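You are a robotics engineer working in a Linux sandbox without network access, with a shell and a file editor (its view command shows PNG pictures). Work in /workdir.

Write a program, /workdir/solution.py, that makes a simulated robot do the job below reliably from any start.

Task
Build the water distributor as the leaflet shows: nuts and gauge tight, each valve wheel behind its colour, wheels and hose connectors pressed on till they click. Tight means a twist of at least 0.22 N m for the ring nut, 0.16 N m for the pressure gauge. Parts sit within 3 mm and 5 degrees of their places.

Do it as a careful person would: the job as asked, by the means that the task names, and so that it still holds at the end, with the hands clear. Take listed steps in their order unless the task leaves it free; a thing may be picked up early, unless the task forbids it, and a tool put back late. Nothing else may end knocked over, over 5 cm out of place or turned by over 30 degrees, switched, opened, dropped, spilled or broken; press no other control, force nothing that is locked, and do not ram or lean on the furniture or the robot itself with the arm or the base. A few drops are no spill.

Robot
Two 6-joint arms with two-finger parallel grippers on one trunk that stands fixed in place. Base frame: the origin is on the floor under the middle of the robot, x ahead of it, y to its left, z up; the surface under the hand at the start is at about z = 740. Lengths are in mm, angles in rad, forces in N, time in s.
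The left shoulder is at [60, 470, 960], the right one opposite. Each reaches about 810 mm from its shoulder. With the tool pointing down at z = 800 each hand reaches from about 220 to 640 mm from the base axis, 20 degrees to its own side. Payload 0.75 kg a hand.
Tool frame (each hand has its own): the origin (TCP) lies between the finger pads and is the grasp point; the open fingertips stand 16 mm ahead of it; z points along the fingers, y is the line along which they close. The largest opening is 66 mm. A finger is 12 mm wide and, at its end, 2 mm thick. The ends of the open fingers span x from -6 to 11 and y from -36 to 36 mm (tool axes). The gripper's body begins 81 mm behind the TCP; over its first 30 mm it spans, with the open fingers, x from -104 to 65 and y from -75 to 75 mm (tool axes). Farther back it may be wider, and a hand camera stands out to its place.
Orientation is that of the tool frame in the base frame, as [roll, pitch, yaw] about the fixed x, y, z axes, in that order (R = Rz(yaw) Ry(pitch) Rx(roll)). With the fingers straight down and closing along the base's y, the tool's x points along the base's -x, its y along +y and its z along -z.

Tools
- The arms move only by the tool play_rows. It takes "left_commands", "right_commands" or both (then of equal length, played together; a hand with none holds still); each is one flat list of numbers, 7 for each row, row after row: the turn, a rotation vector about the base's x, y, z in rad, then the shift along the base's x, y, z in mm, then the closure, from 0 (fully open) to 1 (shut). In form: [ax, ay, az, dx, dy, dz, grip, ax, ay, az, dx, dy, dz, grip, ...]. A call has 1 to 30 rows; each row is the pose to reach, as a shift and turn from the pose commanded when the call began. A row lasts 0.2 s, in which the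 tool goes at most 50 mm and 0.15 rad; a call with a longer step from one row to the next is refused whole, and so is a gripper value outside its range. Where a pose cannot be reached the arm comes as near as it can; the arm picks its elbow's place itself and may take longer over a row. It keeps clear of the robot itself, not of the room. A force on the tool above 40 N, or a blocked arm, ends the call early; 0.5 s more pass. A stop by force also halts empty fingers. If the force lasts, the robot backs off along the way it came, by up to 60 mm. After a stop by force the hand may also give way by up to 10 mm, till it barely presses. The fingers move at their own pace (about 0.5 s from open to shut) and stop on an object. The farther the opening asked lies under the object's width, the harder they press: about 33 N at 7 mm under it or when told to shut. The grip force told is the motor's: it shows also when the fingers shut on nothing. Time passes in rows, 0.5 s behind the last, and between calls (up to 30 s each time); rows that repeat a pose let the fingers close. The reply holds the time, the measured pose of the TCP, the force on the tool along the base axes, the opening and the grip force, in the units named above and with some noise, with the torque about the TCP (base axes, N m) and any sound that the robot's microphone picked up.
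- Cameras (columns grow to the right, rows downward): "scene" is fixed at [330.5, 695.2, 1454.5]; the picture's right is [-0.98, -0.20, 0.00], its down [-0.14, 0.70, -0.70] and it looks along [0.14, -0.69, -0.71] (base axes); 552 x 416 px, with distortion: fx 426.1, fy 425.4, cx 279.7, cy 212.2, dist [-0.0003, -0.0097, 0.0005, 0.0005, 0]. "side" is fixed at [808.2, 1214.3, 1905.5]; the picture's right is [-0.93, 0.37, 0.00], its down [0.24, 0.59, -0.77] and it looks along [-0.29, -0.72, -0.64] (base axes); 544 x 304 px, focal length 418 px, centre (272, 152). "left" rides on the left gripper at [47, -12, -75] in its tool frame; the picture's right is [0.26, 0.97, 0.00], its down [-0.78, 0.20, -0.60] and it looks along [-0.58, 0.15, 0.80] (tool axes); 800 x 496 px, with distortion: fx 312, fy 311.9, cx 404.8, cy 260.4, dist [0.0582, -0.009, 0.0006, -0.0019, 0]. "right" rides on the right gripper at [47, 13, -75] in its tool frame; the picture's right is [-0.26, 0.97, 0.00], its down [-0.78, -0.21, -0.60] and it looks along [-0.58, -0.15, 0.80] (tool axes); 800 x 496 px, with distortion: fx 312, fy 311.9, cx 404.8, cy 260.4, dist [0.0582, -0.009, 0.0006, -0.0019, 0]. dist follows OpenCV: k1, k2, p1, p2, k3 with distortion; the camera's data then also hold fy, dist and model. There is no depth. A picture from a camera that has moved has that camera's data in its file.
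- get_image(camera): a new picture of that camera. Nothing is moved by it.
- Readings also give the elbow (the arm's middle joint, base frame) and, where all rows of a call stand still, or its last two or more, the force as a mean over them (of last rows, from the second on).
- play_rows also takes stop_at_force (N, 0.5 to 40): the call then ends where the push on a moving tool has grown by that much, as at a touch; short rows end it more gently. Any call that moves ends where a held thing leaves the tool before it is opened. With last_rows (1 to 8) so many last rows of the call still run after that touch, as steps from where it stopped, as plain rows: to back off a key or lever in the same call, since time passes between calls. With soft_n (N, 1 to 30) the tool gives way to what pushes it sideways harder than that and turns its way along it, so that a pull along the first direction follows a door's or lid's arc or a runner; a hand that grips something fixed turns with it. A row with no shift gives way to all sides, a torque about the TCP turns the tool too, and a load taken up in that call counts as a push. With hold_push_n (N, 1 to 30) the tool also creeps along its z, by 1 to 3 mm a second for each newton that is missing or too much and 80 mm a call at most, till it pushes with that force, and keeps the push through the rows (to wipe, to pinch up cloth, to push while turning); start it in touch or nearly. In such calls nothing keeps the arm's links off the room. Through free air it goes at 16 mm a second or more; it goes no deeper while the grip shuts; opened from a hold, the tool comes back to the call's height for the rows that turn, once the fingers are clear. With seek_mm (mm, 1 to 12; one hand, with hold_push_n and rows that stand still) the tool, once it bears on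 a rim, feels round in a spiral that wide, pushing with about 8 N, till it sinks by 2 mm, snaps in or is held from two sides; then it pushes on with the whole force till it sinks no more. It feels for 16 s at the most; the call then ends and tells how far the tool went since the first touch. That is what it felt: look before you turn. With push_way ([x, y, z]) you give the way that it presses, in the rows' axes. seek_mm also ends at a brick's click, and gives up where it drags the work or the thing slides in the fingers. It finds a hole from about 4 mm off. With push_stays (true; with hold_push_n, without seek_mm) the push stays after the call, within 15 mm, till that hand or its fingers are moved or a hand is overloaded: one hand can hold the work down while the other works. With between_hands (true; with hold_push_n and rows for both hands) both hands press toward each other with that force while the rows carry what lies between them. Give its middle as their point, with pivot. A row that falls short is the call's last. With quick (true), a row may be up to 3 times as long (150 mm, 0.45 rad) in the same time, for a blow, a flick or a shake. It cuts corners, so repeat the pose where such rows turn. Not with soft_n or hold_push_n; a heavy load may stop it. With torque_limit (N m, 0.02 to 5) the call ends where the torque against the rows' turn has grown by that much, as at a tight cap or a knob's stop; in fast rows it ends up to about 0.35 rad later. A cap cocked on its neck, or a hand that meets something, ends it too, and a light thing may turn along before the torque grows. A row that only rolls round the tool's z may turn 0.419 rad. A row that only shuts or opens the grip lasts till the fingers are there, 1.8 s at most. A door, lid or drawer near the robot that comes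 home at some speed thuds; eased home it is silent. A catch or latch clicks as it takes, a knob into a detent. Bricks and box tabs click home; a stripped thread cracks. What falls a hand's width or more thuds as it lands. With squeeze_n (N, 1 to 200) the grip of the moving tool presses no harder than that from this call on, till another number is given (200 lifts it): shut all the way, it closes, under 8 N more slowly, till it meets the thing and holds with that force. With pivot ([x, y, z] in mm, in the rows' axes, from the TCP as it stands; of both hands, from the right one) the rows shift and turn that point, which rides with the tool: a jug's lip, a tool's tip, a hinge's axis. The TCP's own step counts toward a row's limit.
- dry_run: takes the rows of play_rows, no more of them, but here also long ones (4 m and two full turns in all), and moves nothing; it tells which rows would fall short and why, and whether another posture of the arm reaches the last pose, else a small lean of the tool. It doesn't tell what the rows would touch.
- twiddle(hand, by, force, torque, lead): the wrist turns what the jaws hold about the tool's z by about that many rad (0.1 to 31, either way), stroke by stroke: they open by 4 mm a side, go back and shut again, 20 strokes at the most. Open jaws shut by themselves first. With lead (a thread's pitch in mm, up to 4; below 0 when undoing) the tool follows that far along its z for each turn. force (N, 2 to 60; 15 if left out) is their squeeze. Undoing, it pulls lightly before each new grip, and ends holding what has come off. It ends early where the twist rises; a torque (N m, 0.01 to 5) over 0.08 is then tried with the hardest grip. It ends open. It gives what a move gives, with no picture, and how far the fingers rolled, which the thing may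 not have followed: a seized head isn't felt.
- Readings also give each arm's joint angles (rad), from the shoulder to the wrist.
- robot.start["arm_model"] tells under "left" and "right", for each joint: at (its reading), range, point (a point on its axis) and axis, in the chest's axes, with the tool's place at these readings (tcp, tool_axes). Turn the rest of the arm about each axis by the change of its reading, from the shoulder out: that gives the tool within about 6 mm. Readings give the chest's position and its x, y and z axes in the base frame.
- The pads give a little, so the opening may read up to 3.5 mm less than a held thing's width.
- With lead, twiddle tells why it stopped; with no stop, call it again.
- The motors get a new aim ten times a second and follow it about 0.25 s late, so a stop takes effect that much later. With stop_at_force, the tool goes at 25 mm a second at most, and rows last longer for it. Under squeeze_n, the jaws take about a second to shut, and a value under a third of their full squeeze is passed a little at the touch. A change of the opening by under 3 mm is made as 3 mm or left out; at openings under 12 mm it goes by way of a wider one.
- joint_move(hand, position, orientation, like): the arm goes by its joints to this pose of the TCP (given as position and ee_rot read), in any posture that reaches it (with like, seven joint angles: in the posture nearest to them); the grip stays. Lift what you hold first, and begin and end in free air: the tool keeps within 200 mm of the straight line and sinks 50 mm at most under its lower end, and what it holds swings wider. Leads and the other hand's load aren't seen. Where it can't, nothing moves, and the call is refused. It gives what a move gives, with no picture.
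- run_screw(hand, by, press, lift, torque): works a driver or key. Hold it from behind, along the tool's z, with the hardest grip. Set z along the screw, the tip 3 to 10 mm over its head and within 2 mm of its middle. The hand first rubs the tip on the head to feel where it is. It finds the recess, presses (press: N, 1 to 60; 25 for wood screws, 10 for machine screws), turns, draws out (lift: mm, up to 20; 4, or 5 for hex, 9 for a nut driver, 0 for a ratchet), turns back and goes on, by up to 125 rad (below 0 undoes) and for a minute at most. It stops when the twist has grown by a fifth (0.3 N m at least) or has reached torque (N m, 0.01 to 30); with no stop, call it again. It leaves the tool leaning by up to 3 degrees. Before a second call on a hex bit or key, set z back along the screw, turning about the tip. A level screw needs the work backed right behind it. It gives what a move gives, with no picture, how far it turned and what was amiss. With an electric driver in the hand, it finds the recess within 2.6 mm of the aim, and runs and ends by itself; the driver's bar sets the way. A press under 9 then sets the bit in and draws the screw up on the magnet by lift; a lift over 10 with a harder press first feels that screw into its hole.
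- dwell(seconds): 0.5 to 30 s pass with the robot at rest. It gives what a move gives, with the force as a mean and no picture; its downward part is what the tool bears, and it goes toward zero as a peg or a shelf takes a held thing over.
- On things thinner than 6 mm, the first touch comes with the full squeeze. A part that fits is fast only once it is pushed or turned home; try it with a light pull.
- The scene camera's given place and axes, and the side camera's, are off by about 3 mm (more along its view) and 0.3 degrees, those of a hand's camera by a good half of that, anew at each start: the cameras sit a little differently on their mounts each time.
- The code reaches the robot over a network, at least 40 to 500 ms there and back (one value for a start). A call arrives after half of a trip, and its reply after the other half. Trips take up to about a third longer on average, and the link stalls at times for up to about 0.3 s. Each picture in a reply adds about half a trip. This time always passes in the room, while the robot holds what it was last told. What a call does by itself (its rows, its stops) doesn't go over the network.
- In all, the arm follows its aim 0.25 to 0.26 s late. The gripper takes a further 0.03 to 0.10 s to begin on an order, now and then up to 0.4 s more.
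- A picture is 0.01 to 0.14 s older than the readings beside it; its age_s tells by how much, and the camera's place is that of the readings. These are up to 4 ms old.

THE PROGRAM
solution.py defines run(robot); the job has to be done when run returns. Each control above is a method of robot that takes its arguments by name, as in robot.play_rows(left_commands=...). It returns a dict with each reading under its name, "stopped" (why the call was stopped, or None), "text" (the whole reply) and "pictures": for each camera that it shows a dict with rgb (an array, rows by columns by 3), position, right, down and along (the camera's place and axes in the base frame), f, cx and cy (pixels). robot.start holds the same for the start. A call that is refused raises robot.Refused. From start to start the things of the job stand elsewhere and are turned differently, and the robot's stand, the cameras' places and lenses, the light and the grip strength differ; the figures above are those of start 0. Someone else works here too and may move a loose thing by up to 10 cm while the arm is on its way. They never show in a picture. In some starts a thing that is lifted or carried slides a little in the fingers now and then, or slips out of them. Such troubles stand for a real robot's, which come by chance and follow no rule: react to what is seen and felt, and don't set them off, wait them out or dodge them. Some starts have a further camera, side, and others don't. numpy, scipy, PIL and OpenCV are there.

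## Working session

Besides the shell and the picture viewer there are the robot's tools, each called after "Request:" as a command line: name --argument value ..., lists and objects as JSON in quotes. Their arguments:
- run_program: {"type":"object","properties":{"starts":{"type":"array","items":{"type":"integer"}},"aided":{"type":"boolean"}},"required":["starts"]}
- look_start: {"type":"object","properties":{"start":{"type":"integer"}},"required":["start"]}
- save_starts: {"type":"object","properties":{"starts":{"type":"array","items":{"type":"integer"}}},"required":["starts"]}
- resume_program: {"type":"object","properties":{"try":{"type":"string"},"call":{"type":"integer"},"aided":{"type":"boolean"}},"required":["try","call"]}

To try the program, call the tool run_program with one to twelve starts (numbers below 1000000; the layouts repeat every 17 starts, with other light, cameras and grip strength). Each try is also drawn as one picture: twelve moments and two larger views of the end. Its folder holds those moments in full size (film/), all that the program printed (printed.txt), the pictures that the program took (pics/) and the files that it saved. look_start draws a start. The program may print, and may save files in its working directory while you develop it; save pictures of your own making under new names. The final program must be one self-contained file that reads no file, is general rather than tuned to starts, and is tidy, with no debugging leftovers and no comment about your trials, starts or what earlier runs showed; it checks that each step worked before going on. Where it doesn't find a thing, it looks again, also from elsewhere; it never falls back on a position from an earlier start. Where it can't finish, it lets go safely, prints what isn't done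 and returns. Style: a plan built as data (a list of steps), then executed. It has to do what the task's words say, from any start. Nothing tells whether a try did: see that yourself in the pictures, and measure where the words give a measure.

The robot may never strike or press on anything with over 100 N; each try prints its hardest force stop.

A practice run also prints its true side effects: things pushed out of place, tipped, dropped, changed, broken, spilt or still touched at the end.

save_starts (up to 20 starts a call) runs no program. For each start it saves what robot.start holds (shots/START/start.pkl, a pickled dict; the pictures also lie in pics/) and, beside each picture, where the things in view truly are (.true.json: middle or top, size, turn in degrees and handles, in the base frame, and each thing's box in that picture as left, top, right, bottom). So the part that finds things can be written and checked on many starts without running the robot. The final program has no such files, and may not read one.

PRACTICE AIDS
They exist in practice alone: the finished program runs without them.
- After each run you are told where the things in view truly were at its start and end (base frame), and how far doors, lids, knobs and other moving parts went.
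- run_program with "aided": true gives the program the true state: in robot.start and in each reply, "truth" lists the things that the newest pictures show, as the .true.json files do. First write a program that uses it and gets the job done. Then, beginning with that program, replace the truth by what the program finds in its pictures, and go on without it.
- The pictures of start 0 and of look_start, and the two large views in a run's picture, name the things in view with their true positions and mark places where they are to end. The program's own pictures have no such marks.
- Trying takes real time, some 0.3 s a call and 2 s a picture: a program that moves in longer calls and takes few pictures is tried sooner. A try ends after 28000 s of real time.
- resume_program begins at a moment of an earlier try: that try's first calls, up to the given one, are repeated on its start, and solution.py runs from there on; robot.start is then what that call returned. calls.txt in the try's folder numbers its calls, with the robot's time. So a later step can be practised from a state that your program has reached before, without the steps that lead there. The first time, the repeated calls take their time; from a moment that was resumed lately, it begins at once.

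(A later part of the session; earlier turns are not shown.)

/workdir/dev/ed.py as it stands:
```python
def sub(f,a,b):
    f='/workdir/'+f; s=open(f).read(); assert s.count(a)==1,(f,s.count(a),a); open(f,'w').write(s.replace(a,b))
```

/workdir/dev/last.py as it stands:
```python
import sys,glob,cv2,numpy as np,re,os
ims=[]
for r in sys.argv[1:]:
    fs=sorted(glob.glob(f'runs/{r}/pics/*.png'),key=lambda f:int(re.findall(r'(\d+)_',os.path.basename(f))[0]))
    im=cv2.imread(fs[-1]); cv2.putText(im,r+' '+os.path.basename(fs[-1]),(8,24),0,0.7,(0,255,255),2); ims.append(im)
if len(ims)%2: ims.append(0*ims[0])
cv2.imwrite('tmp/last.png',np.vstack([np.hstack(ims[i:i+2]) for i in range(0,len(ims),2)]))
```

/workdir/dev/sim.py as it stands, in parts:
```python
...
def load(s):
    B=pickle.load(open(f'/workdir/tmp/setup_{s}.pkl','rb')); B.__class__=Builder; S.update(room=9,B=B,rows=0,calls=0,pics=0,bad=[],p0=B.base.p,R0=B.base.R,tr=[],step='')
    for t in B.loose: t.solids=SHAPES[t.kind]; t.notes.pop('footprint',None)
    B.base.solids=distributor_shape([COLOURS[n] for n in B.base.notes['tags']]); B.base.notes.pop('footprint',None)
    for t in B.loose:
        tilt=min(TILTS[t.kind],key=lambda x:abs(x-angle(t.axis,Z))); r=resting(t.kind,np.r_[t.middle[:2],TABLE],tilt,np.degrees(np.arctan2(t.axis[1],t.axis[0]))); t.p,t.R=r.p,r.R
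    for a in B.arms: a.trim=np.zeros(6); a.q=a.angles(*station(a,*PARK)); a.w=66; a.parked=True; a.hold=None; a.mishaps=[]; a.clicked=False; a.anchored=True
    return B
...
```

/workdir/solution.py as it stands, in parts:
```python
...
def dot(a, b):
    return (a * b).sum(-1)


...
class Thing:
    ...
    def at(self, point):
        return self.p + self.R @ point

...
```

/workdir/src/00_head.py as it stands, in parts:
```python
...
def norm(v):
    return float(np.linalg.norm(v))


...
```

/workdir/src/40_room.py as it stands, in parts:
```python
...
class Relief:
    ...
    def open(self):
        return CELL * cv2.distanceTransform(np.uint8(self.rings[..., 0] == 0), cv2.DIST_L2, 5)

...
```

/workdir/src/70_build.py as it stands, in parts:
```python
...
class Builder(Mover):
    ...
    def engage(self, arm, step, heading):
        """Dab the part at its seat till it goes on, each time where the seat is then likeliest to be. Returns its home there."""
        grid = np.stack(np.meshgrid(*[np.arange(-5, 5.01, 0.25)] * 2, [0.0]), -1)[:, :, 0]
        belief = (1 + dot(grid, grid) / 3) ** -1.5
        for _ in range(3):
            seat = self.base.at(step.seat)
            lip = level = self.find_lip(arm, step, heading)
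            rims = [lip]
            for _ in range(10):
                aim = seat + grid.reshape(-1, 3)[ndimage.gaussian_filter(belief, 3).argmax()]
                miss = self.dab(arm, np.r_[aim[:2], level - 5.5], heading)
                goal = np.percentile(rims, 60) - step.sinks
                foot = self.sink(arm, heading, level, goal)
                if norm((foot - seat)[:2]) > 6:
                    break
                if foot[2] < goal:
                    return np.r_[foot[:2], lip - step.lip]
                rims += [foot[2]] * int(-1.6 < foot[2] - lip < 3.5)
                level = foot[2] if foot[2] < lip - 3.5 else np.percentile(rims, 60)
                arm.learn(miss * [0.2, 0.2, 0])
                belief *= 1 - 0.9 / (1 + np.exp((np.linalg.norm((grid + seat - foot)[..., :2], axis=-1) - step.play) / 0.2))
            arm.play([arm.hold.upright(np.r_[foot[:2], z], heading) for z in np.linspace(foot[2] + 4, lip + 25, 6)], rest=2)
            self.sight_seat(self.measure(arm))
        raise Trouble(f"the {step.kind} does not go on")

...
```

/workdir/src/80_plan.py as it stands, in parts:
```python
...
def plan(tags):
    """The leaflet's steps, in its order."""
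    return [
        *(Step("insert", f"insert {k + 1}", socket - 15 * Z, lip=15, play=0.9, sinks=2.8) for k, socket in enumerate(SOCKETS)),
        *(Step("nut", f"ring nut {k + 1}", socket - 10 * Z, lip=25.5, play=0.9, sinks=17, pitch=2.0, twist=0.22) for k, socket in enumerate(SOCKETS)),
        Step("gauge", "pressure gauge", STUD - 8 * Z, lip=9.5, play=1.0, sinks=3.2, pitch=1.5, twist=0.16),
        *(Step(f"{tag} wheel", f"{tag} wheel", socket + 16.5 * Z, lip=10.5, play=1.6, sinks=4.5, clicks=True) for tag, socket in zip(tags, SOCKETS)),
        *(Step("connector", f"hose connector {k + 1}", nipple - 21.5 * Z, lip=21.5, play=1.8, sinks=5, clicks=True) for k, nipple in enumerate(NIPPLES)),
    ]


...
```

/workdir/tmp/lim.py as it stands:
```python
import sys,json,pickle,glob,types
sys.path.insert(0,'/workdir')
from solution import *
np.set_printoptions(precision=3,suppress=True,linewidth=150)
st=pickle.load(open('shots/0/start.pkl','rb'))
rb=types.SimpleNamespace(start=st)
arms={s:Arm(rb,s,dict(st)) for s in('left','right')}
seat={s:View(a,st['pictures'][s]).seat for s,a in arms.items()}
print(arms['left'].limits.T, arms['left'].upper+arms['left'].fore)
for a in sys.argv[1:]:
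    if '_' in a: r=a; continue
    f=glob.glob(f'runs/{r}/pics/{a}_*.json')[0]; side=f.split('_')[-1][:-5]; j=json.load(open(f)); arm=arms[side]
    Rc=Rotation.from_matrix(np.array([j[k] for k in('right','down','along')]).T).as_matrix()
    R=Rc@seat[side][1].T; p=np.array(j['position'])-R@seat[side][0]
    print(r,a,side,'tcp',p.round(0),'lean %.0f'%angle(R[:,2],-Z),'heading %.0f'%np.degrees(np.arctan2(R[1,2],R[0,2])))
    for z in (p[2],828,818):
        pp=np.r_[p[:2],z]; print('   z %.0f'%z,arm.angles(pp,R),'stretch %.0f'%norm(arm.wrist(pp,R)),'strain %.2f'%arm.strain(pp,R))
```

```bash
cd /workdir && cat > tmp/mc.py <<'E'
import numpy as np,pickle
from scipy import ndimage
rng=np.random.default_rng(1)
grid=np.stack(np.meshgrid(*[np.arange(-5,5.01,.25)]*2),-1); prior=(1+(grid**2).sum(-1)/3)**-1.5
def trial(play,soft,sure,cap,sd):
    hole=rng.standard_t(6,2)*sd+[-.5,0]; c=rng.uniform(*cap); belief=prior.copy(); n=0
    for r in range(3):
        bias=rng.normal(0,[.4,.5])
        for _ in range(10):
            aim=grid.reshape(-1,2)[ndimage.gaussian_filter(belief,3).argmax()]
            foot=aim+bias+rng.normal(0,[.5,.8]); n+=1
            if np.hypot(*foot)>6: break
            if np.hypot(*(foot-hole))<c: return n
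            bias=bias-.2*(foot-aim)
            belief*=1-sure/(1+np.exp((np.linalg.norm(grid-foot,axis=-1)-play)/.2))
        hole=hole+rng.normal(0,[.5,.2]); belief=prior*(belief/prior)**soft
    return 99
for cap,sd in (((.7,1.5),[.9,.5]),((.5,1.),[.7,.5]),((.7,1.5),[1.6,.9])):
  for play,soft,sure in ((1.6,1,.9),(1.0,1,.9),(.9,1,.9),(.9,.5,.9),(.9,1,.8),(.7,1,.9)):
    n=np.array([trial(play,soft,sure,cap,sd) for _ in range(2500)])
    print(cap,sd,'play',play,'soft',soft,'sure',sure,'mean %.2f'%n[n<99].mean(),'>10: %.3f'%(n>10).mean(),'fail %.3f'%(n==99).mean())
E=pickle.load(open('tmp/dabs.pkl','rb'))
for run,r,cur in E['nut']:
    if sum(c[0] for c in cur)>10: print(run,r,'lean',cur[0][5],' '.join('%s%.1f,%.1f,%.1f'%('' if c[0] else '~',*c[1:4]) for c in cur))
E
python3 tmp/mc.py
```

```text
(0.7, 1.5) [0.9, 0.5] play 1.6 soft 1 sure 0.9 mean 3.21 >10: 0.207 fail 0.158
(0.7, 1.5) [0.9, 0.5] play 1.0 soft 1 sure 0.9 mean 3.86 >10: 0.112 fail 0.036
(0.7, 1.5) [0.9, 0.5] play 0.9 soft 1 sure 0.9 mean 3.87 >10: 0.100 fail 0.029
(0.7, 1.5) [0.9, 0.5] play 0.9 soft 0.5 sure 0.9 mean 3.83 >10: 0.094 fail 0.021
(0.7, 1.5) [0.9, 0.5] play 0.9 soft 1 sure 0.8 mean 3.93 >10: 0.104 fail 0.025
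(0.7, 1.5) [0.9, 0.5] play 0.7 soft 1 sure 0.9 mean 3.79 >10: 0.090 fail 0.018
(0.5, 1.0) [0.7, 0.5] play 1.6 soft 1 sure 0.9 mean 3.70 >10: 0.481 fail 0.434
(0.5, 1.0) [0.7, 0.5] play 1.0 soft 1 sure 0.9 mean 4.92 >10: 0.275 fail 0.180
(0.5, 1.0) [0.7, 0.5] play 0.9 soft 1 sure 0.9 mean 5.28 >10: 0.265 fail 0.148
(0.5, 1.0) [0.7, 0.5] play 0.9 soft 0.5 sure 0.9 mean 6.05 >10: 0.263 fail 0.082
(0.5, 1.0) [0.7, 0.5] play 0.9 soft 1 sure 0.8 mean 5.44 >10: 0.237 fail 0.122
(0.5, 1.0) [0.7, 0.5] play 0.7 soft 1 sure 0.9 mean 5.28 >10: 0.207 fail 0.090
(0.7, 1.5) [1.6, 0.9] play 1.6 soft 1 sure 0.9 mean 4.50 >10: 0.311 fail 0.230
(0.7, 1.5) [1.6, 0.9] play 1.0 soft 1 sure 0.9 mean 6.09 >10: 0.275 fail 0.107
(0.7, 1.5) [1.6, 0.9] play 0.9 soft 1 sure 0.9 mean 6.35 >10: 0.272 fail 0.099
(0.7, 1.5) [1.6, 0.9] play 0.9 soft 0.5 sure 0.9 mean 6.23 >10: 0.265 fail 0.107
(0.7, 1.5) [1.6, 0.9] play 0.9 soft 1 sure 0.8 mean 6.53 >10: 0.290 fail 0.105
(0.7, 1.5) [1.6, 0.9] play 0.7 soft 1 sure 0.9 mean 6.43 >10: 0.301 fail 0.116
052_start201 2 lean 1.7 -1.9,-1.6,17.5 ~-1.1,-1.3,16.3 ~-0.8,-0.2,16.3 0.2,1.1,15.9 0.3,0.2,16.0 0.2,0.3,16.0 0.1,-0.7,15.9 0.2,0.6,15.9 0.8,0.6,15.9 -0.2,-0.1,16.0 0.7,-0.2,15.7 0.4,0.0,15.6 0.8,-0.3,52.3 -3.0,-0.7,17.7 ~-2.4,-0.6,15.2 ~-1.6,-0.5,6.6
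054_start207 2 lean 6.8 -1.0,0.3,18.4 ~-0.2,0.2,15.1 ~0.6,1.3,14.9 0.6,1.1,14.9 -1.2,-1.1,15.1 -0.6,-0.0,15.0 0.6,1.3,14.8 0.7,0.7,14.9 0.2,-0.7,14.9 0.3,-0.7,14.8 -2.3,1.6,14.9 0.7,0.1,14.7 1.1,0.5,50.7 3.9,-1.5,25.1 2.1,-1.4,25.2 -1.0,0.4,20.7 ~-1.9,-0.5,12.2 ~-1.6,-0.0,6.5
054_start211 3 lean 19.6 0.4,-0.5,19.7 ~0.1,-1.2,14.6 ~0.5,0.2,13.8 0.4,0.6,10.9 ~0.8,1.2,10.3 0.1,1.1,10.2 1.6,0.3,14.4 -1.5,0.6,14.5 -0.7,-0.9,14.1 1.4,-0.1,14.3 -0.6,-0.0,10.3 ~-0.3,0.4,10.2 0.1,-0.6,13.8 -0.7,-0.9,13.8 -0.1,0.7,53.0 2.3,-1.7,24.9 -2.0,-1.1,20.5 ~-1.8,-0.8,15.1 ~-1.4,-0.5,15.1 -0.1,-1.2,14.9 -0.1,2.2,15.6 0.3,-1.2,15.1 -0.8,-1.0,15.0 -0.4,2.0,15.4 -0.4,-1.1,14.5 -1.3,-1.5,14.9 1.4,0.8,15.3 2.5,0.5,52.7 2.3,-4.7,25.0 -2.0,1.1,21.0 ~-2.5,0.3,14.8 ~-2.0,1.0,15.1 4.7,-3.4,24.8 1.2,-3.3,24.8 -2.0,-1.4,22.1 ~-2.1,-1.5,15.9 ~-1.6,-1.0,14.8 ~-0.4,-0.5,8.6 ~-0.4,-0.6,5.9
```

```bash
cd /workdir && python3 - <<'E'
import sys; sys.path.insert(0,'dev')
from ed import sub
sub('src/70_build.py','''        belief = (1 + dot(grid, grid) / 3) ** -1.5
        for _ in range(3):
            seat = self.base.at(step.seat)
''','''        belief = prior = (1 + dot(grid, grid) / 3) ** -1.5
        for _ in range(3):
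            seat, belief = self.base.at(step.seat), np.sqrt(belief * prior)
''')
sub('src/80_plan.py','lip=10.5, play=1.6','lip=10.5, play=0.8')
E
dev/build.sh && cp solution.py tmp/solution_057.py && python3 -c "import solution; print('ok')" && diff tmp/solution_055.py solution.py
```

```text
ok
1829c1829
<         belief = (1 + dot(grid, grid) / 3) ** -1.5
---
>         belief = prior = (1 + dot(grid, grid) / 3) ** -1.5
1831c1831
<             seat = self.base.at(step.seat)
---
>             seat, belief = self.base.at(step.seat), np.sqrt(belief * prior)
2034c2034
<         *(Step(f"{tag} wheel", f"{tag} wheel", socket + 16.5 * Z, lip=10.5, play=1.6, sinks=4.5, clicks=True) for tag, socket in zip(tags, SOCKETS)),
---
>         *(Step(f"{tag} wheel", f"{tag} wheel", socket + 16.5 * Z, lip=10.5, play=0.8, sinks=4.5, clicks=True) for tag, socket in zip(tags, SOCKETS)),
```

Request:
run_program --starts '[409,413,415,419,421,422]' --aided false

```text
start 409: the program ran to its end; ended at 2150 s after 1112 calls; force stops 0; side effects: none; picture: runs/057_start409/film.png
truly, at the start (base frame, mm): water distributor middle [553.0, -1.0, 767.0], turned -91.0 degrees; valve insert middle [389.0, 292.0, 761.0], turned -126.0 degrees; valve insert middle [648.0, 304.0, 761.0], turned -132.0 degrees; valve insert middle [309.0, 113.0, 761.0], turned -175.0 degrees; valve insert middle [318.0, -149.0, 761.0], turned 5.0 degrees; ring nut middle [376.0, -32.0, 747.0], turned 12.0 degrees; ring nut middle [442.0, -8.0, 747.0], turned -70.0 degrees; ring nut middle [433.0, -88.0, 747.0], turned -90.0 degrees; ring nut middle [432.0, -156.0, 747.0], turned -78.0 degrees; pressure gauge middle [404.0, 354.0, 755.0], turned -95.0 degrees; red valve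 wheel middle [588.0, 270.0, 749.0], turned -61.0 degrees; blue valve wheel middle [447.0, 242.0, 749.0], turned -102.0 degrees; yellow valve wheel middle [525.0, 236.0, 749.0], turned 123.0 degrees; white valve wheel middle [507.0, 321.0, 749.0], turned -68.0 degrees; hose connector middle [590.0, -250.0, 762.0], turned -72.0 degrees; hose connector middle [393.0, -299.0, 762.0], turned -76.0 degrees
truly, at the end (base frame, mm): water distributor middle [502.0, 10.0, 767.0], turned -80.0 degrees; valve insert middle [557.0, -114.0, 800.0], turned -98.0 degrees; valve insert middle [524.0, 82.0, 800.0], turned -56.0 degrees; valve insert middle [547.0, -48.0, 800.0], turned -115.0 degrees; ring nut middle [524.0, 82.0, 792.0], turned 109.0 degrees; ring nut middle [535.0, 17.0, 792.0], turned 118.0 degrees; ring nut middle [558.0, -113.0, 792.0], turned -6.0 degrees; ring nut middle [547.0, -48.0, 792.0], turned 46.0 degrees; pressure gauge middle [513.0, 147.0, 793.0], turned -120.0 degrees; red valve wheel middle [524.0, 82.0, 820.0], turned -121.0 degrees; blue valve wheel middle [535.0, 17.0, 820.0], turned -178.0 degrees; yellow valve wheel middle [547.0, -48.0, 820.0], turned -178.0 degrees; white valve wheel middle [557.0, -114.0, 820.0], turned 64.0 degrees; hose connector middle [482.0, 7.0, 793.0], turned -27.0 degrees; hose connector middle [471.0, 73.0, 793.0], turned -121.0 degrees; hose connector middle [493.0, -58.0, 793.0], turned -65.0 degrees
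insert 3: the insert is not where it was
The distributor is built.

start 413: the program ran to its end; ended at 1703 s after 810 calls; force stops 0; side effects: none; picture: runs/057_start413/film.png
truly, at the start (base frame, mm): water distributor middle [444.0, 48.0, 767.0], turned -91.0 degrees; valve insert middle [429.0, 484.0, 761.0], turned 47.0 degrees; valve insert middle [567.0, 24.0, 761.0], turned 123.0 degrees; valve insert middle [266.0, 235.0, 761.0], turned 138.0 degrees; valve insert middle [427.0, 263.0, 761.0], turned 41.0 degrees; ring nut middle [313.0, 19.0, 747.0], turned 46.0 degrees; ring nut middle [296.0, -45.0, 747.0], turned -83.0 degrees; ring nut middle [399.0, -173.0, 747.0], turned -109.0 degrees; ring nut middle [305.0, -141.0, 747.0], turned -57.0 degrees; pressure gauge middle [298.0, 315.0, 755.0], turned -59.0 degrees; red valve wheel middle [500.0, 386.0, 749.0], turned -59.0 degrees; blue valve wheel middle [373.0, 304.0, 749.0], turned 6.0 degrees; yellow valve wheel middle [519.0, 286.0, 749.0], turned -117.0 degrees; white valve wheel middle [309.0, 389.0, 749.0], turned -74.0 degrees; hose connector middle [550.0, -69.0, 762.0], turned -85.0 degrees; hose connector middle [361.0, -295.0, 762.0], turned -74.0 degrees
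truly, at the end (base frame, mm): water distributor middle [444.0, 49.0, 767.0], turned -91.0 degrees; valve insert middle [480.0, 114.0, 800.0], turned -150.0 degrees; valve insert middle [476.0, -84.0, 800.0], turned 138.0 degrees; valve insert middle [477.0, -17.0, 800.0], turned -104.0 degrees; valve insert middle [479.0, 48.0, 800.0], turned -35.0 degrees; ring nut middle [480.0, 114.0, 792.0], turned 53.0 degrees; ring nut middle [478.0, 48.0, 792.0], turned 35.0 degrees; ring nut middle [477.0, -18.0, 792.0], turned -141.0 degrees; ring nut middle [476.0, -84.0, 792.0], turned -76.0 degrees; pressure gauge middle [481.0, 180.0, 793.0], turned 66.0 degrees; red valve wheel middle [480.0, 114.0, 820.0], turned 106.0 degrees; blue valve wheel middle [479.0, 48.0, 820.0], turned -98.0 degrees; yellow valve wheel middle [477.0, -17.0, 820.0], turned -30.0 degrees; white valve wheel middle [476.0, -84.0, 820.0], turned -14.0 degrees; hose connector middle [422.0, -82.0, 792.0], turned -175.0 degrees; hose connector middle [426.0, 116.0, 793.0], turned -104.0 degrees
The distributor is built.

start 415: the program ran to its end; ended at 1996 s after 976 calls; force stops 1, the hardest at 40 N; side effects: none; picture: runs/057_start415/film.png
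truly, at the start (base frame, mm): water distributor middle [510.0, 21.0, 767.0], turned -92.0 degrees; valve insert middle [684.0, 258.0, 761.0], turned 179.0 degrees; valve insert middle [432.0, 447.0, 761.0], turned 95.0 degrees; valve insert middle [622.0, 236.0, 761.0], turned -39.0 degrees; valve insert middle [311.0, 103.0, 761.0], turned 67.0 degrees; ring nut middle [350.0, -9.0, 747.0], turned -107.0 degrees; ring nut middle [330.0, -73.0, 747.0], turned -69.0 degrees; ring nut middle [361.0, -150.0, 747.0], turned -75.0 degrees; ring nut middle [357.0, -228.0, 747.0], turned -115.0 degrees; pressure gauge middle [388.0, 325.0, 755.0], turned -63.0 degrees; red valve wheel middle [647.0, 307.0, 749.0], turned 171.0 degrees; blue valve wheel middle [444.0, 240.0, 749.0], turned -109.0 degrees; yellow valve wheel middle [552.0, 258.0, 749.0], turned -106.0 degrees; white valve wheel middle [495.0, 353.0, 749.0], turned -98.0 degrees; hose connector middle [467.0, -256.0, 756.0], turned -162.0 degrees; hose connector middle [449.0, -335.0, 762.0], turned -79.0 degrees
truly, at the end (base frame, mm): water distributor middle [506.0, 19.0, 767.0], turned -92.0 degrees; valve insert middle [534.0, -114.0, 800.0], turned 128.0 degrees; valve insert middle [542.0, 84.0, 800.0], turned -24.0 degrees; valve insert middle [540.0, 18.0, 800.0], turned -11.0 degrees; valve insert middle [537.0, -48.0, 800.0], turned 66.0 degrees; ring nut middle [543.0, 84.0, 792.0], turned 12.0 degrees; ring nut middle [540.0, 18.0, 792.0], turned 9.0 degrees; ring nut middle [537.0, -48.0, 792.0], turned 78.0 degrees; ring nut middle [535.0, -114.0, 792.0], turned -157.0 degrees; pressure gauge middle [546.0, 150.0, 793.0], turned -100.0 degrees; red valve wheel middle [542.0, 84.0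, 820.0], turned 111.0 degrees; blue valve wheel middle [540.0, 18.0, 820.0], turned -18.0 degrees; yellow valve wheel middle [537.0, -48.0, 820.0], turned -67.0 degrees; white valve wheel middle [534.0, -114.0, 820.0], turned -97.0 degrees; hose connector middle [481.0, -112.0, 792.0], turned 143.0 degrees; hose connector middle [489.0, 86.0, 793.0], turned -98.0 degrees
The distributor is built.

start 419: the program ran to its end; ended at 1846 s after 967 calls; force stops 0; side effects: none; picture: runs/057_start419/film.png
truly, at the start (base frame, mm): water distributor middle [516.0, 25.0, 767.0], turned -87.0 degrees; valve insert middle [263.0, -124.0, 761.0], turned -1.0 degrees; valve insert middle [317.0, 258.0, 761.0], turned 135.0 degrees; valve insert middle [406.0, 91.0, 761.0], turned -95.0 degrees; valve insert middle [268.0, 84.0, 761.0], turned -176.0 degrees; ring nut middle [374.0, -8.0, 747.0], turned -98.0 degrees; ring nut middle [283.0, -3.0, 747.0], turned 58.0 degrees; ring nut middle [309.0, -70.0, 747.0], turned -120.0 degrees; ring nut middle [304.0, -187.0, 747.0], turned -77.0 degrees; pressure gauge middle [317.0, 344.0, 755.0], turned -102.0 degrees; red valve wheel middle [529.0, 349.0, 749.0], turned -92.0 degrees; blue valve wheel middle [395.0, 261.0, 749.0], turned -94.0 degrees; yellow valve wheel middle [389.0, 185.0, 749.0], turned -111.0 degrees; white valve wheel middle [411.0, 325.0, 749.0], turned -59.0 degrees; hose connector middle [395.0, -144.0, 762.0], turned -84.0 degrees; hose connector middle [366.0, -294.0, 756.0], turned 126.0 degrees
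truly, at the end (base frame, mm): water distributor middle [515.0, 26.0, 767.0], turned -86.0 degrees; valve insert middle [553.0, -37.0, 800.0], turned -76.0 degrees; valve insert middle [544.0, 96.0, 800.0], turned 59.0 degrees; valve insert middle [549.0, 29.0, 800.0], turned -142.0 degrees; valve insert middle [558.0, -102.0, 800.0], turned 109.0 degrees; ring nut middle [549.0, 29.0, 792.0], turned -108.0 degrees; ring nut middle [544.0, 95.0, 792.0], turned -168.0 degrees; ring nut middle [553.0, -37.0, 792.0], turned -72.0 degrees; ring nut middle [558.0, -103.0, 792.0], turned -112.0 degrees; pressure gauge middle [540.0, 161.0, 793.0], turned -157.0 degrees; red valve wheel middle [544.0, 96.0, 820.0], turned -167.0 degrees; blue valve wheel middle [549.0, 29.0, 820.0], turned -169.0 degrees; yellow valve wheel middle [553.0, -37.0, 820.0], turned -20.0 degrees; white valve wheel middle [558.0, -102.0, 820.0], turned -119.0 degrees; hose connector middle [490.0, 91.0, 793.0], turned -22.0 degrees; hose connector middle [499.0, -41.0, 793.0], turned 180.0 degrees
The distributor is built.

start 421: the program ran to its end; ended at 1796 s after 944 calls; force stops 0; side effects: none; picture: runs/057_start421/film.png
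truly, at the start (base frame, mm): water distributor middle [495.0, 61.0, 767.0], turned -82.0 degrees; valve insert middle [267.0, 269.0, 761.0], turned -81.0 degrees; valve insert middle [344.0, 313.0, 761.0], turned -125.0 degrees; valve insert middle [478.0, 437.0, 761.0], turned -104.0 degrees; valve insert middle [379.0, 239.0, 761.0], turned -4.0 degrees; ring nut middle [336.0, 15.0, 747.0], turned 15.0 degrees; ring nut middle [340.0, -52.0, 747.0], turned -88.0 degrees; ring nut middle [357.0, -117.0, 747.0], turned -117.0 degrees; ring nut middle [345.0, -203.0, 747.0], turned -96.0 degrees; pressure gauge middle [345.0, 402.0, 755.0], turned -109.0 degrees; red valve wheel middle [580.0, 346.0, 749.0], turned -100.0 degrees; blue valve wheel middle [410.0, 290.0, 749.0], turned -105.0 degrees; yellow valve wheel middle [498.0, 314.0, 749.0], turned -80.0 degrees; white valve wheel middle [449.0, 379.0, 749.0], turned -101.0 degrees; hose connector middle [433.0, -209.0, 762.0], turned -107.0 degrees; hose connector middle [446.0, -304.0, 762.0], turned -87.0 degrees
truly, at the end (base frame, mm): water distributor middle [495.0, 62.0, 767.0], turned -81.0 degrees; valve insert middle [538.0, 3.0, 800.0], turned 99.0 degrees; valve insert middle [548.0, -63.0, 800.0], turned -5.0 degrees; valve insert middle [518.0, 133.0, 800.0], turned 62.0 degrees; valve insert middle [528.0, 68.0, 800.0], turned -77.0 degrees; ring nut middle [518.0, 133.0, 792.0], turned 38.0 degrees; ring nut middle [528.0, 68.0, 792.0], turned 12.0 degrees; ring nut middle [538.0, 2.0, 792.0], turned -98.0 degrees; ring nut middle [548.0, -63.0, 792.0], turned -132.0 degrees; pressure gauge middle [508.0, 198.0, 793.0], turned -32.0 degrees; red valve wheel middle [518.0, 133.0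, 820.0], turned -8.0 degrees; blue valve wheel middle [528.0, 68.0, 820.0], turned 165.0 degrees; yellow valve wheel middle [538.0, 3.0, 820.0], turned 9.0 degrees; white valve wheel middle [548.0, -63.0, 820.0], turned 169.0 degrees; hose connector middle [465.0, 125.0, 793.0], turned 13.0 degrees; hose connector middle [475.0, 59.0, 793.0], turned -118.0 degrees
The distributor is built.

start 422: the program ran to its end; ended at 2029 s after 861 calls; force stops 0; side effects: none; picture: runs/057_start422/film.png
truly, at the start (base frame, mm): water distributor middle [445.0, -40.0, 767.0], turned -93.0 degrees; valve insert middle [288.0, 305.0, 761.0], turned -157.0 degrees; valve insert middle [588.0, 139.0, 761.0], turned 153.0 degrees; valve insert middle [277.0, 63.0, 761.0], turned 13.0 degrees; valve insert middle [267.0, 0.0, 761.0], turned 44.0 degrees; ring nut middle [284.0, -77.0, 747.0], turned 29.0 degrees; ring nut middle [334.0, -155.0, 747.0], turned -77.0 degrees; ring nut middle [327.0, -225.0, 747.0], turned -90.0 degrees; ring nut middle [329.0, -280.0, 747.0], turned -99.0 degrees; pressure gauge middle [317.0, 227.0, 755.0], turned 155.0 degrees; red valve wheel middle [552.0, 198.0, 749.0], turned -77.0 degrees; blue valve wheel middle [422.0, 203.0, 749.0], turned -104.0 degrees; yellow valve wheel middle [593.0, 77.0, 749.0], turned -85.0 degrees; white valve wheel middle [478.0, 291.0, 749.0], turned -125.0 degrees; hose connector middle [394.0, -260.0, 762.0], turned -84.0 degrees; hose connector middle [362.0, -375.0, 756.0], turned -101.0 degrees
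truly, at the end (base frame, mm): water distributor middle [443.0, -40.0, 767.0], turned -93.0 degrees; valve insert middle [480.0, 25.0, 800.0], turned 82.0 degrees; valve insert middle [469.0, -173.0, 800.0], turned 92.0 degrees; valve insert middle [472.0, -107.0, 800.0], turned 12.0 degrees; valve insert middle [476.0, -42.0, 800.0], turned -33.0 degrees; ring nut middle [480.0, 25.0, 792.0], turned 121.0 degrees; ring nut middle [476.0, -41.0, 792.0], turned 70.0 degrees; ring nut middle [473.0, -107.0, 792.0], turned -95.0 degrees; ring nut middle [469.0, -173.0, 792.0], turned 42.0 degrees; pressure gauge middle [484.0, 90.0, 793.0], turned 141.0 degrees; red valve wheel middle [480.0, 25.0, 820.0], turned -122.0 degrees; blue valve wheel middle [476.0, -42.0, 820.0], turned 166.0 degrees; yellow valve wheel middle [472.0, -107.0, 820.0], turned -71.0 degrees; white valve wheel middle [469.0, -173.0, 820.0], turned 7.0 degrees; hose connector middle [422.0, -38.0, 793.0], turned -159.0 degrees; hose connector middle [416.0, -170.0, 793.0], turned 165.0 degrees
The distributor is built.
```

```bash
cd /workdir; grep -vE "^[0-9]+ [0-9.]+ s (play_rows|get_image)$" runs/057_start415/calls.txt | head -20; tail -42 runs/057_start415/calls.txt | awk '{printf "%s:%s:%s ",$1,$2,substr($4,1,1)}'; echo; ls runs/057_start415/pics | grep png | sed 's/.png//; s/_right/R/; s/_left/L/' | sort -n | awk '$0+0>60{printf "%s ",$0}'; python3 dev/last.py 057_start409 057_start413 057_start415 057_start419 057_start421 057_start422
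```

```text
2 2.1 s joint_move
4 6.6 s joint_move
596 1207.2 s joint_move
935:1914.1:p 936:1916.2:p 937:1919.9:p 938:1920.1:g 939:1923.5:p 940:1925.6:p 941:1927.7:p 942:1928.8:p 943:1929.9:p 944:1931.0:p 945:1932.0:p 946:1933.3:p 947:1934.9:p 948:1937.0:p 949:1938.5:p 950:1938.8:g 951:1946.2:p 952:1948.1:p 953:1948.3:g 954:1950.1:p 955:1952.9:p 956:1954.4:p 957:1956.5:p 958:1963.2:p 959:1967.1:p 960:1967.3:g 961:1970.7:p 962:1972.8:p 963:1974.9:p 964:1976.0:p 965:1977.1:p 966:1978.2:p 967:1979.3:p 968:1980.5:p 969:1982.0:p 970:1984.1:p 971:1985.6:p 972:1985.9:g 973:1987.4:p 974:1988.7:p 975:1991.1:p 976:1995.8:p 
061R 064R 066R 069R 071R 074R 076R 079R 081R 083R 088L 096L 121L 125L 134L 158L 163R 173R 197R 202L 210L 219R 227R 251R 256L 263L 359L 361L 368L 501L 505R 512R 650R 653R 661R 751R 754L 762L 834L 836L 843L 858L 860L 868L 891L 894L 902L 915L 917L 926L 934R 941R 952R 954R 960R 973R 975R 981R 993R 996R 1002R 1014R 1018R 1025R 1037R 
```

View /workdir/tmp/last.png

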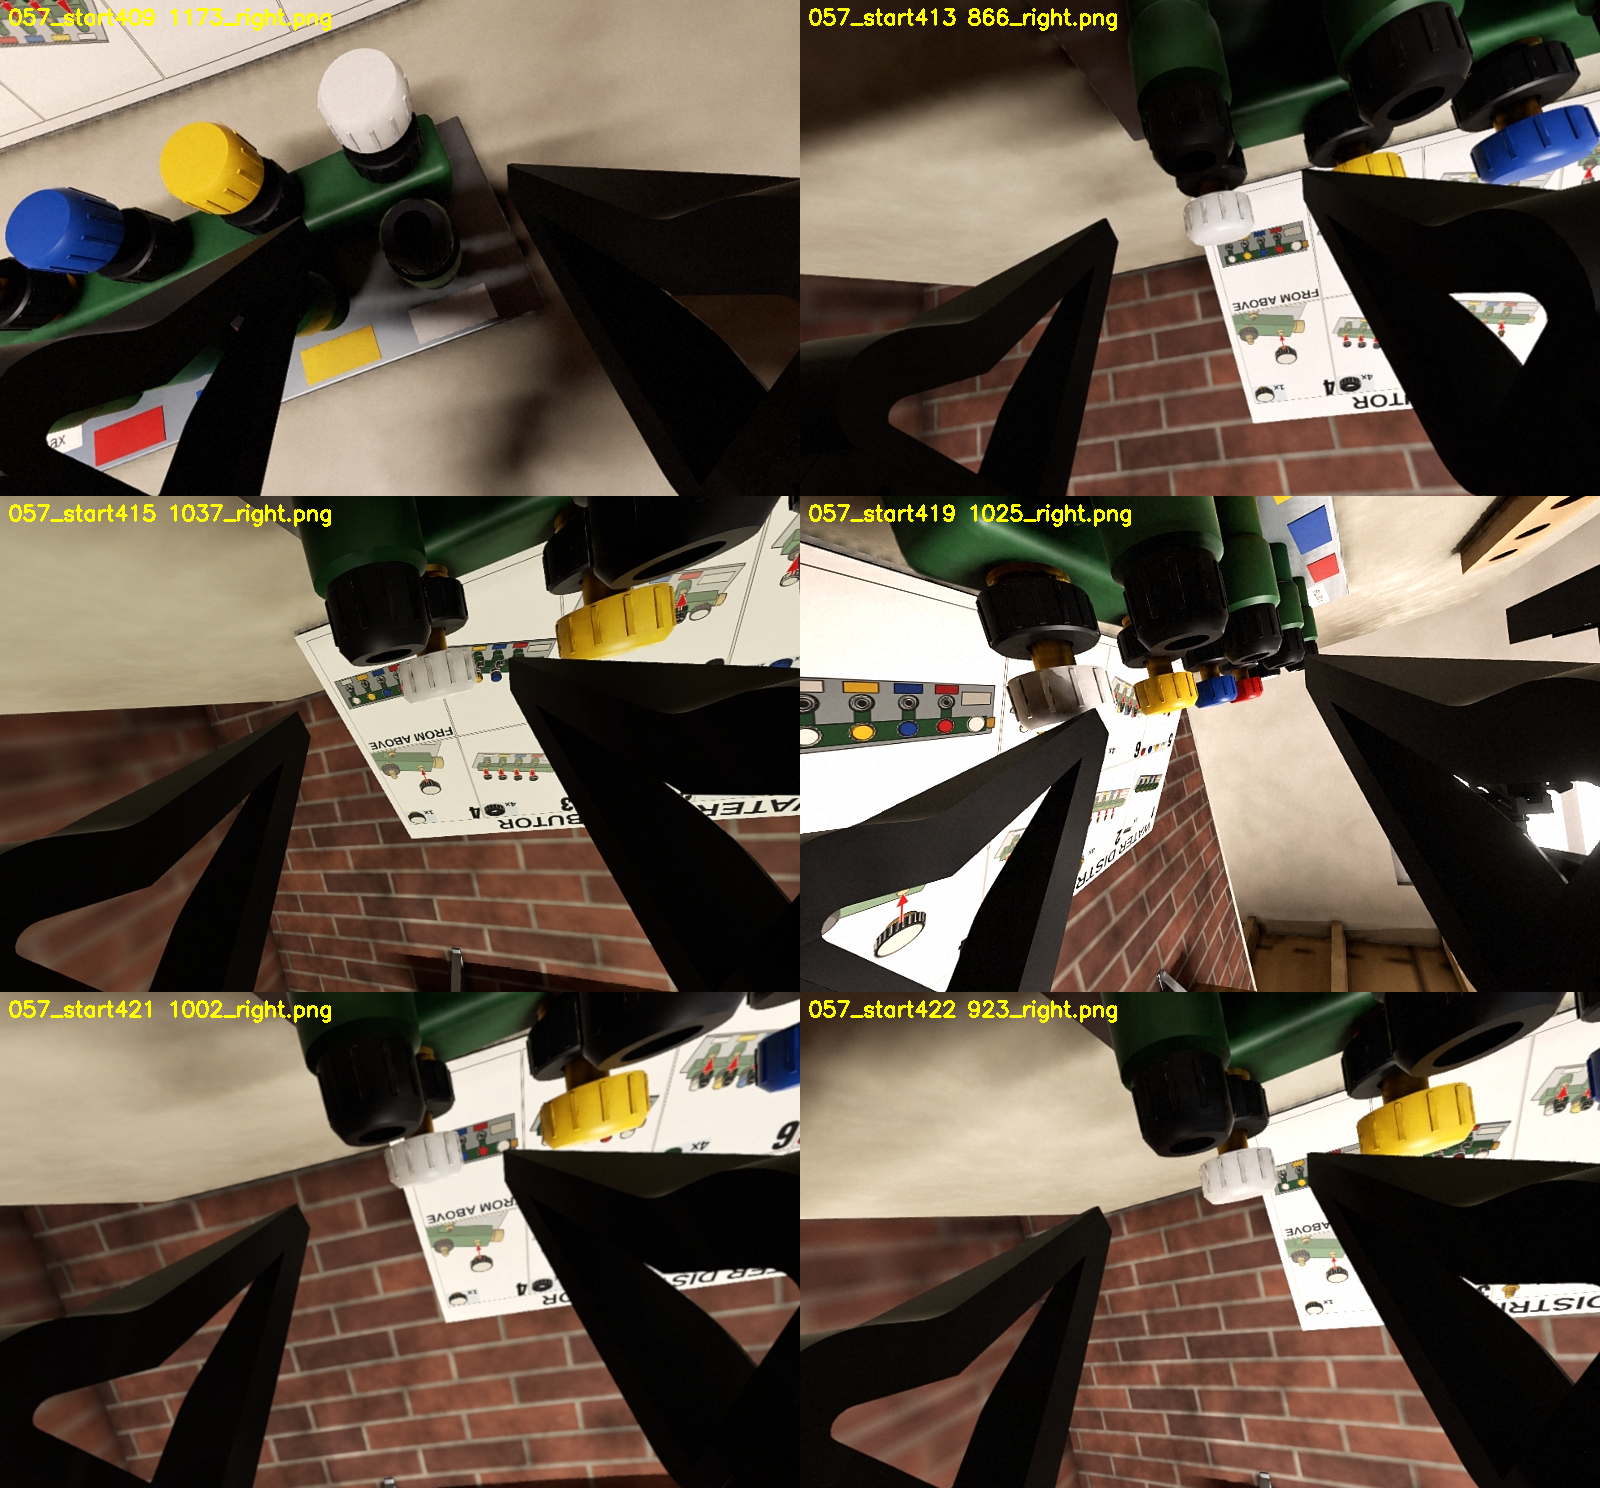

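```bash
cd /workdir && awk 'NR>=440 && NR<=600 {printf "%s:%.1f%s ",$1,$2-t,($4=="play_rows"?"":substr($4,1,1))} {t=$2}' runs/057_start415/calls.txt; echo; python3 tmp/lim.py 057_start415 505 512 650; ls runs/057_start415/film; grep -n "def travel" -A42 src/50_bench.py
```

```text
440:1.3 441:1.3 442:1.3 443:1.3 444:1.3 445:1.3 446:1.3 447:1.1 448:1.5 449:2.0 450:1.5 451:0.2g 452:5.8 453:5.0 454:0.2g 455:1.7 456:2.6 457:1.5 458:2.1 459:6.8 460:1.7 461:0.2g 462:3.3 463:2.1 464:2.1 465:1.3 466:1.4 467:1.2 468:4.1 469:1.1 470:1.3 471:3.9 472:1.1 473:1.1 474:1.1 475:1.1 476:1.5 477:3.7 478:1.1 479:1.5 480:3.7 481:1.1 482:1.1 483:1.6 484:3.6 485:1.1 486:1.5 487:3.7 488:1.2 489:1.0 490:1.5 491:3.8 492:1.1 493:1.5 494:3.7 495:1.1 496:1.1 497:1.2 498:1.5 499:3.6 500:1.1 501:1.5 502:3.7 503:1.1 504:1.5 505:3.7 506:1.2 507:1.5 508:3.7 509:1.5 510:3.7 511:1.1 512:1.5 513:3.7 514:1.5 515:3.7 516:1.1 517:1.6 518:3.7 519:1.5 520:3.3 521:1.1 522:1.5 523:3.7 524:1.5 525:3.8 526:1.1 527:1.5 528:3.7 529:1.5 530:3.7 531:1.2 532:1.5 533:3.7 534:1.5 535:4.1 536:1.1 537:1.5 538:3.7 539:1.5 540:3.7 541:1.1 542:1.5 543:3.7 544:1.1 545:1.5 546:3.7 547:1.1 548:1.5 549:3.7 550:1.6 551:4.1 552:1.1 553:1.5 554:3.7 555:1.5 556:1.3 557:1.3 558:1.3 559:1.4 560:1.3 561:1.3 562:1.4 563:1.3 564:1.2 565:1.3 566:1.4 567:1.3 568:1.2 569:1.3 570:1.4 571:1.3 572:1.3 573:1.3 574:1.3 575:1.3 576:1.3 577:1.3 578:1.3 579:1.3 580:1.1 581:1.5 582:3.9 583:1.5 584:1.3 585:1.3 586:1.3 587:1.2 588:1.3 589:1.3 590:1.3 591:1.1 592:1.3 593:2.1 594:1.6 595:0.2g 596:1.6j 597:4.4 598:0.2g 599:1.7 600:2.7 
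[[-3.054 -1.815  0.035 -3.054 -1.833 -3.054]
 [ 3.054  1.222  3.107  3.054  2.199  3.054]] 605.7995690387355
057_start415 505 right tcp [ 356. -148.  802.] lean 26 heading -96
   z 802 [ 0.932  0.773  1.33  -0.233  1.444  2.621] stretch 511 strain 0.00
   z 828 [ 0.932  0.728  1.319 -0.231  1.499  2.608] stretch 513 strain 0.00
   z 818 [ 0.932  0.745  1.324 -0.232  1.477  2.613] stretch 512 strain 0.00
057_start415 512 right tcp [545. -47. 858.] lean 31 heading 76
   z 858 [ 0.613  0.896  0.915  0.423  0.951 -0.832] stretch 567 strain 0.45
   z 828 [ 0.613  0.935  0.942  0.444  0.891 -0.867] stretch 564 strain 0.40
   z 818 [ 0.613  0.95   0.948  0.451  0.872 -0.879] stretch 564 strain 0.39
057_start415 650 right tcp [539. -53. 848.] lean 35 heading 53
   z 848 [ 0.671  0.76   1.245  0.279  0.551 -0.524] stretch 524 strain 0.13
   z 828 [ 0.671  0.792  1.255  0.299  0.511 -0.548] stretch 523 strain 0.25
   z 818 [ 0.671  0.81   1.258  0.311  0.491 -0.561] stretch 522 strain 0.30
00_0s.png
01_58s.png
02_115s.png
03_190s.png
04_300s.png
05_465s.png
06_719s.png
07_934s.png
08_1153s.png
09_1348s.png
10_1660s.png
11_1996s.png
36:    def travel(self, arm, p, R, alone=True):
37-        """Go through free air by the joints, no higher than the things on the way call for."""
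38-        for other in self.arms:
39-            if alone and other is not arm:
40-                self.park(other)
41-        arm.parked, arm.trim = False, np.zeros(6)
42-        if not arm.anchored:
43-            arm.anchor()
44-        relief = Relief(self.things(arm.hold and arm.hold.part))
45-        points = np.vstack([hand_points(round(arm.width))] + ([arm.hold.points()] if arm.hold else []))
46-        start, goal, here = arm.motors(), arm.angles(p, R), arm.pose()[0]
47-        ways = []
48-        for lift in np.arange(0, 0.5, 0.04)[:, None] * [0, -1, 0, 0, 0, 0]:
49-            way = arm.arc(start + lift, goal + lift, goal) if lift.any() else arm.arc(goal)
50-            places, axes = (np.array(part) for part in zip(arm.pose(), *way))
51-            aside = np.minimum(*(np.linalg.norm((places - end)[:, :2], axis=1) for end in (here, p)))
52-            room = relief.clearance(places - np.minimum(aside / 3, 12)[:, None] * Z, axes, points)
53-            ways.append(((room - np.minimum(min(room[0], room[-1]) - 3 + aside / 3, 12)).min(), way))
54-            if ways[-1][0] >= 0:
55-                break
56-        lack, way = max(ways, key=lambda w: w[0])
57-        if lack < -7:
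58-            raise Trouble("there is no free way for the hand")
59-        reply = arm.play(way, rest=2)
60-        arm.anchored &= norm(arm.pose()[0] - p) < 7
61-        if norm(arm.pose()[0] - p) > 20:
62-            raise Trouble(f"the hand did not arrive ({reply['stopped']})")
63-
64-    def park(self, arm):
65-        if not arm.parked:
66-            self.travel(arm, *station(arm, *PARK), alone=False)
67-            arm.parked = True
68-
69-    def survey(self):
70-        """Pictures of the whole table with both hands, from other places each time."""
71-        shift = self.surveys and np.r_[20 * np.cos(2.4 * self.surveys) - 10, 45 * np.sin(2.4 * self.surveys), 0, 0, 0]
72-        self.surveys += 1
73-        views = []
74-        for arm, order in zip(self.arms, (1, -1)):
75-            arm.fingers(OPENING)
76-            for place in SURVEY[::order]:
77-                pose = station(arm, *np.add(place, shift))
78-                if arm.strain(*pose) < 1:
```

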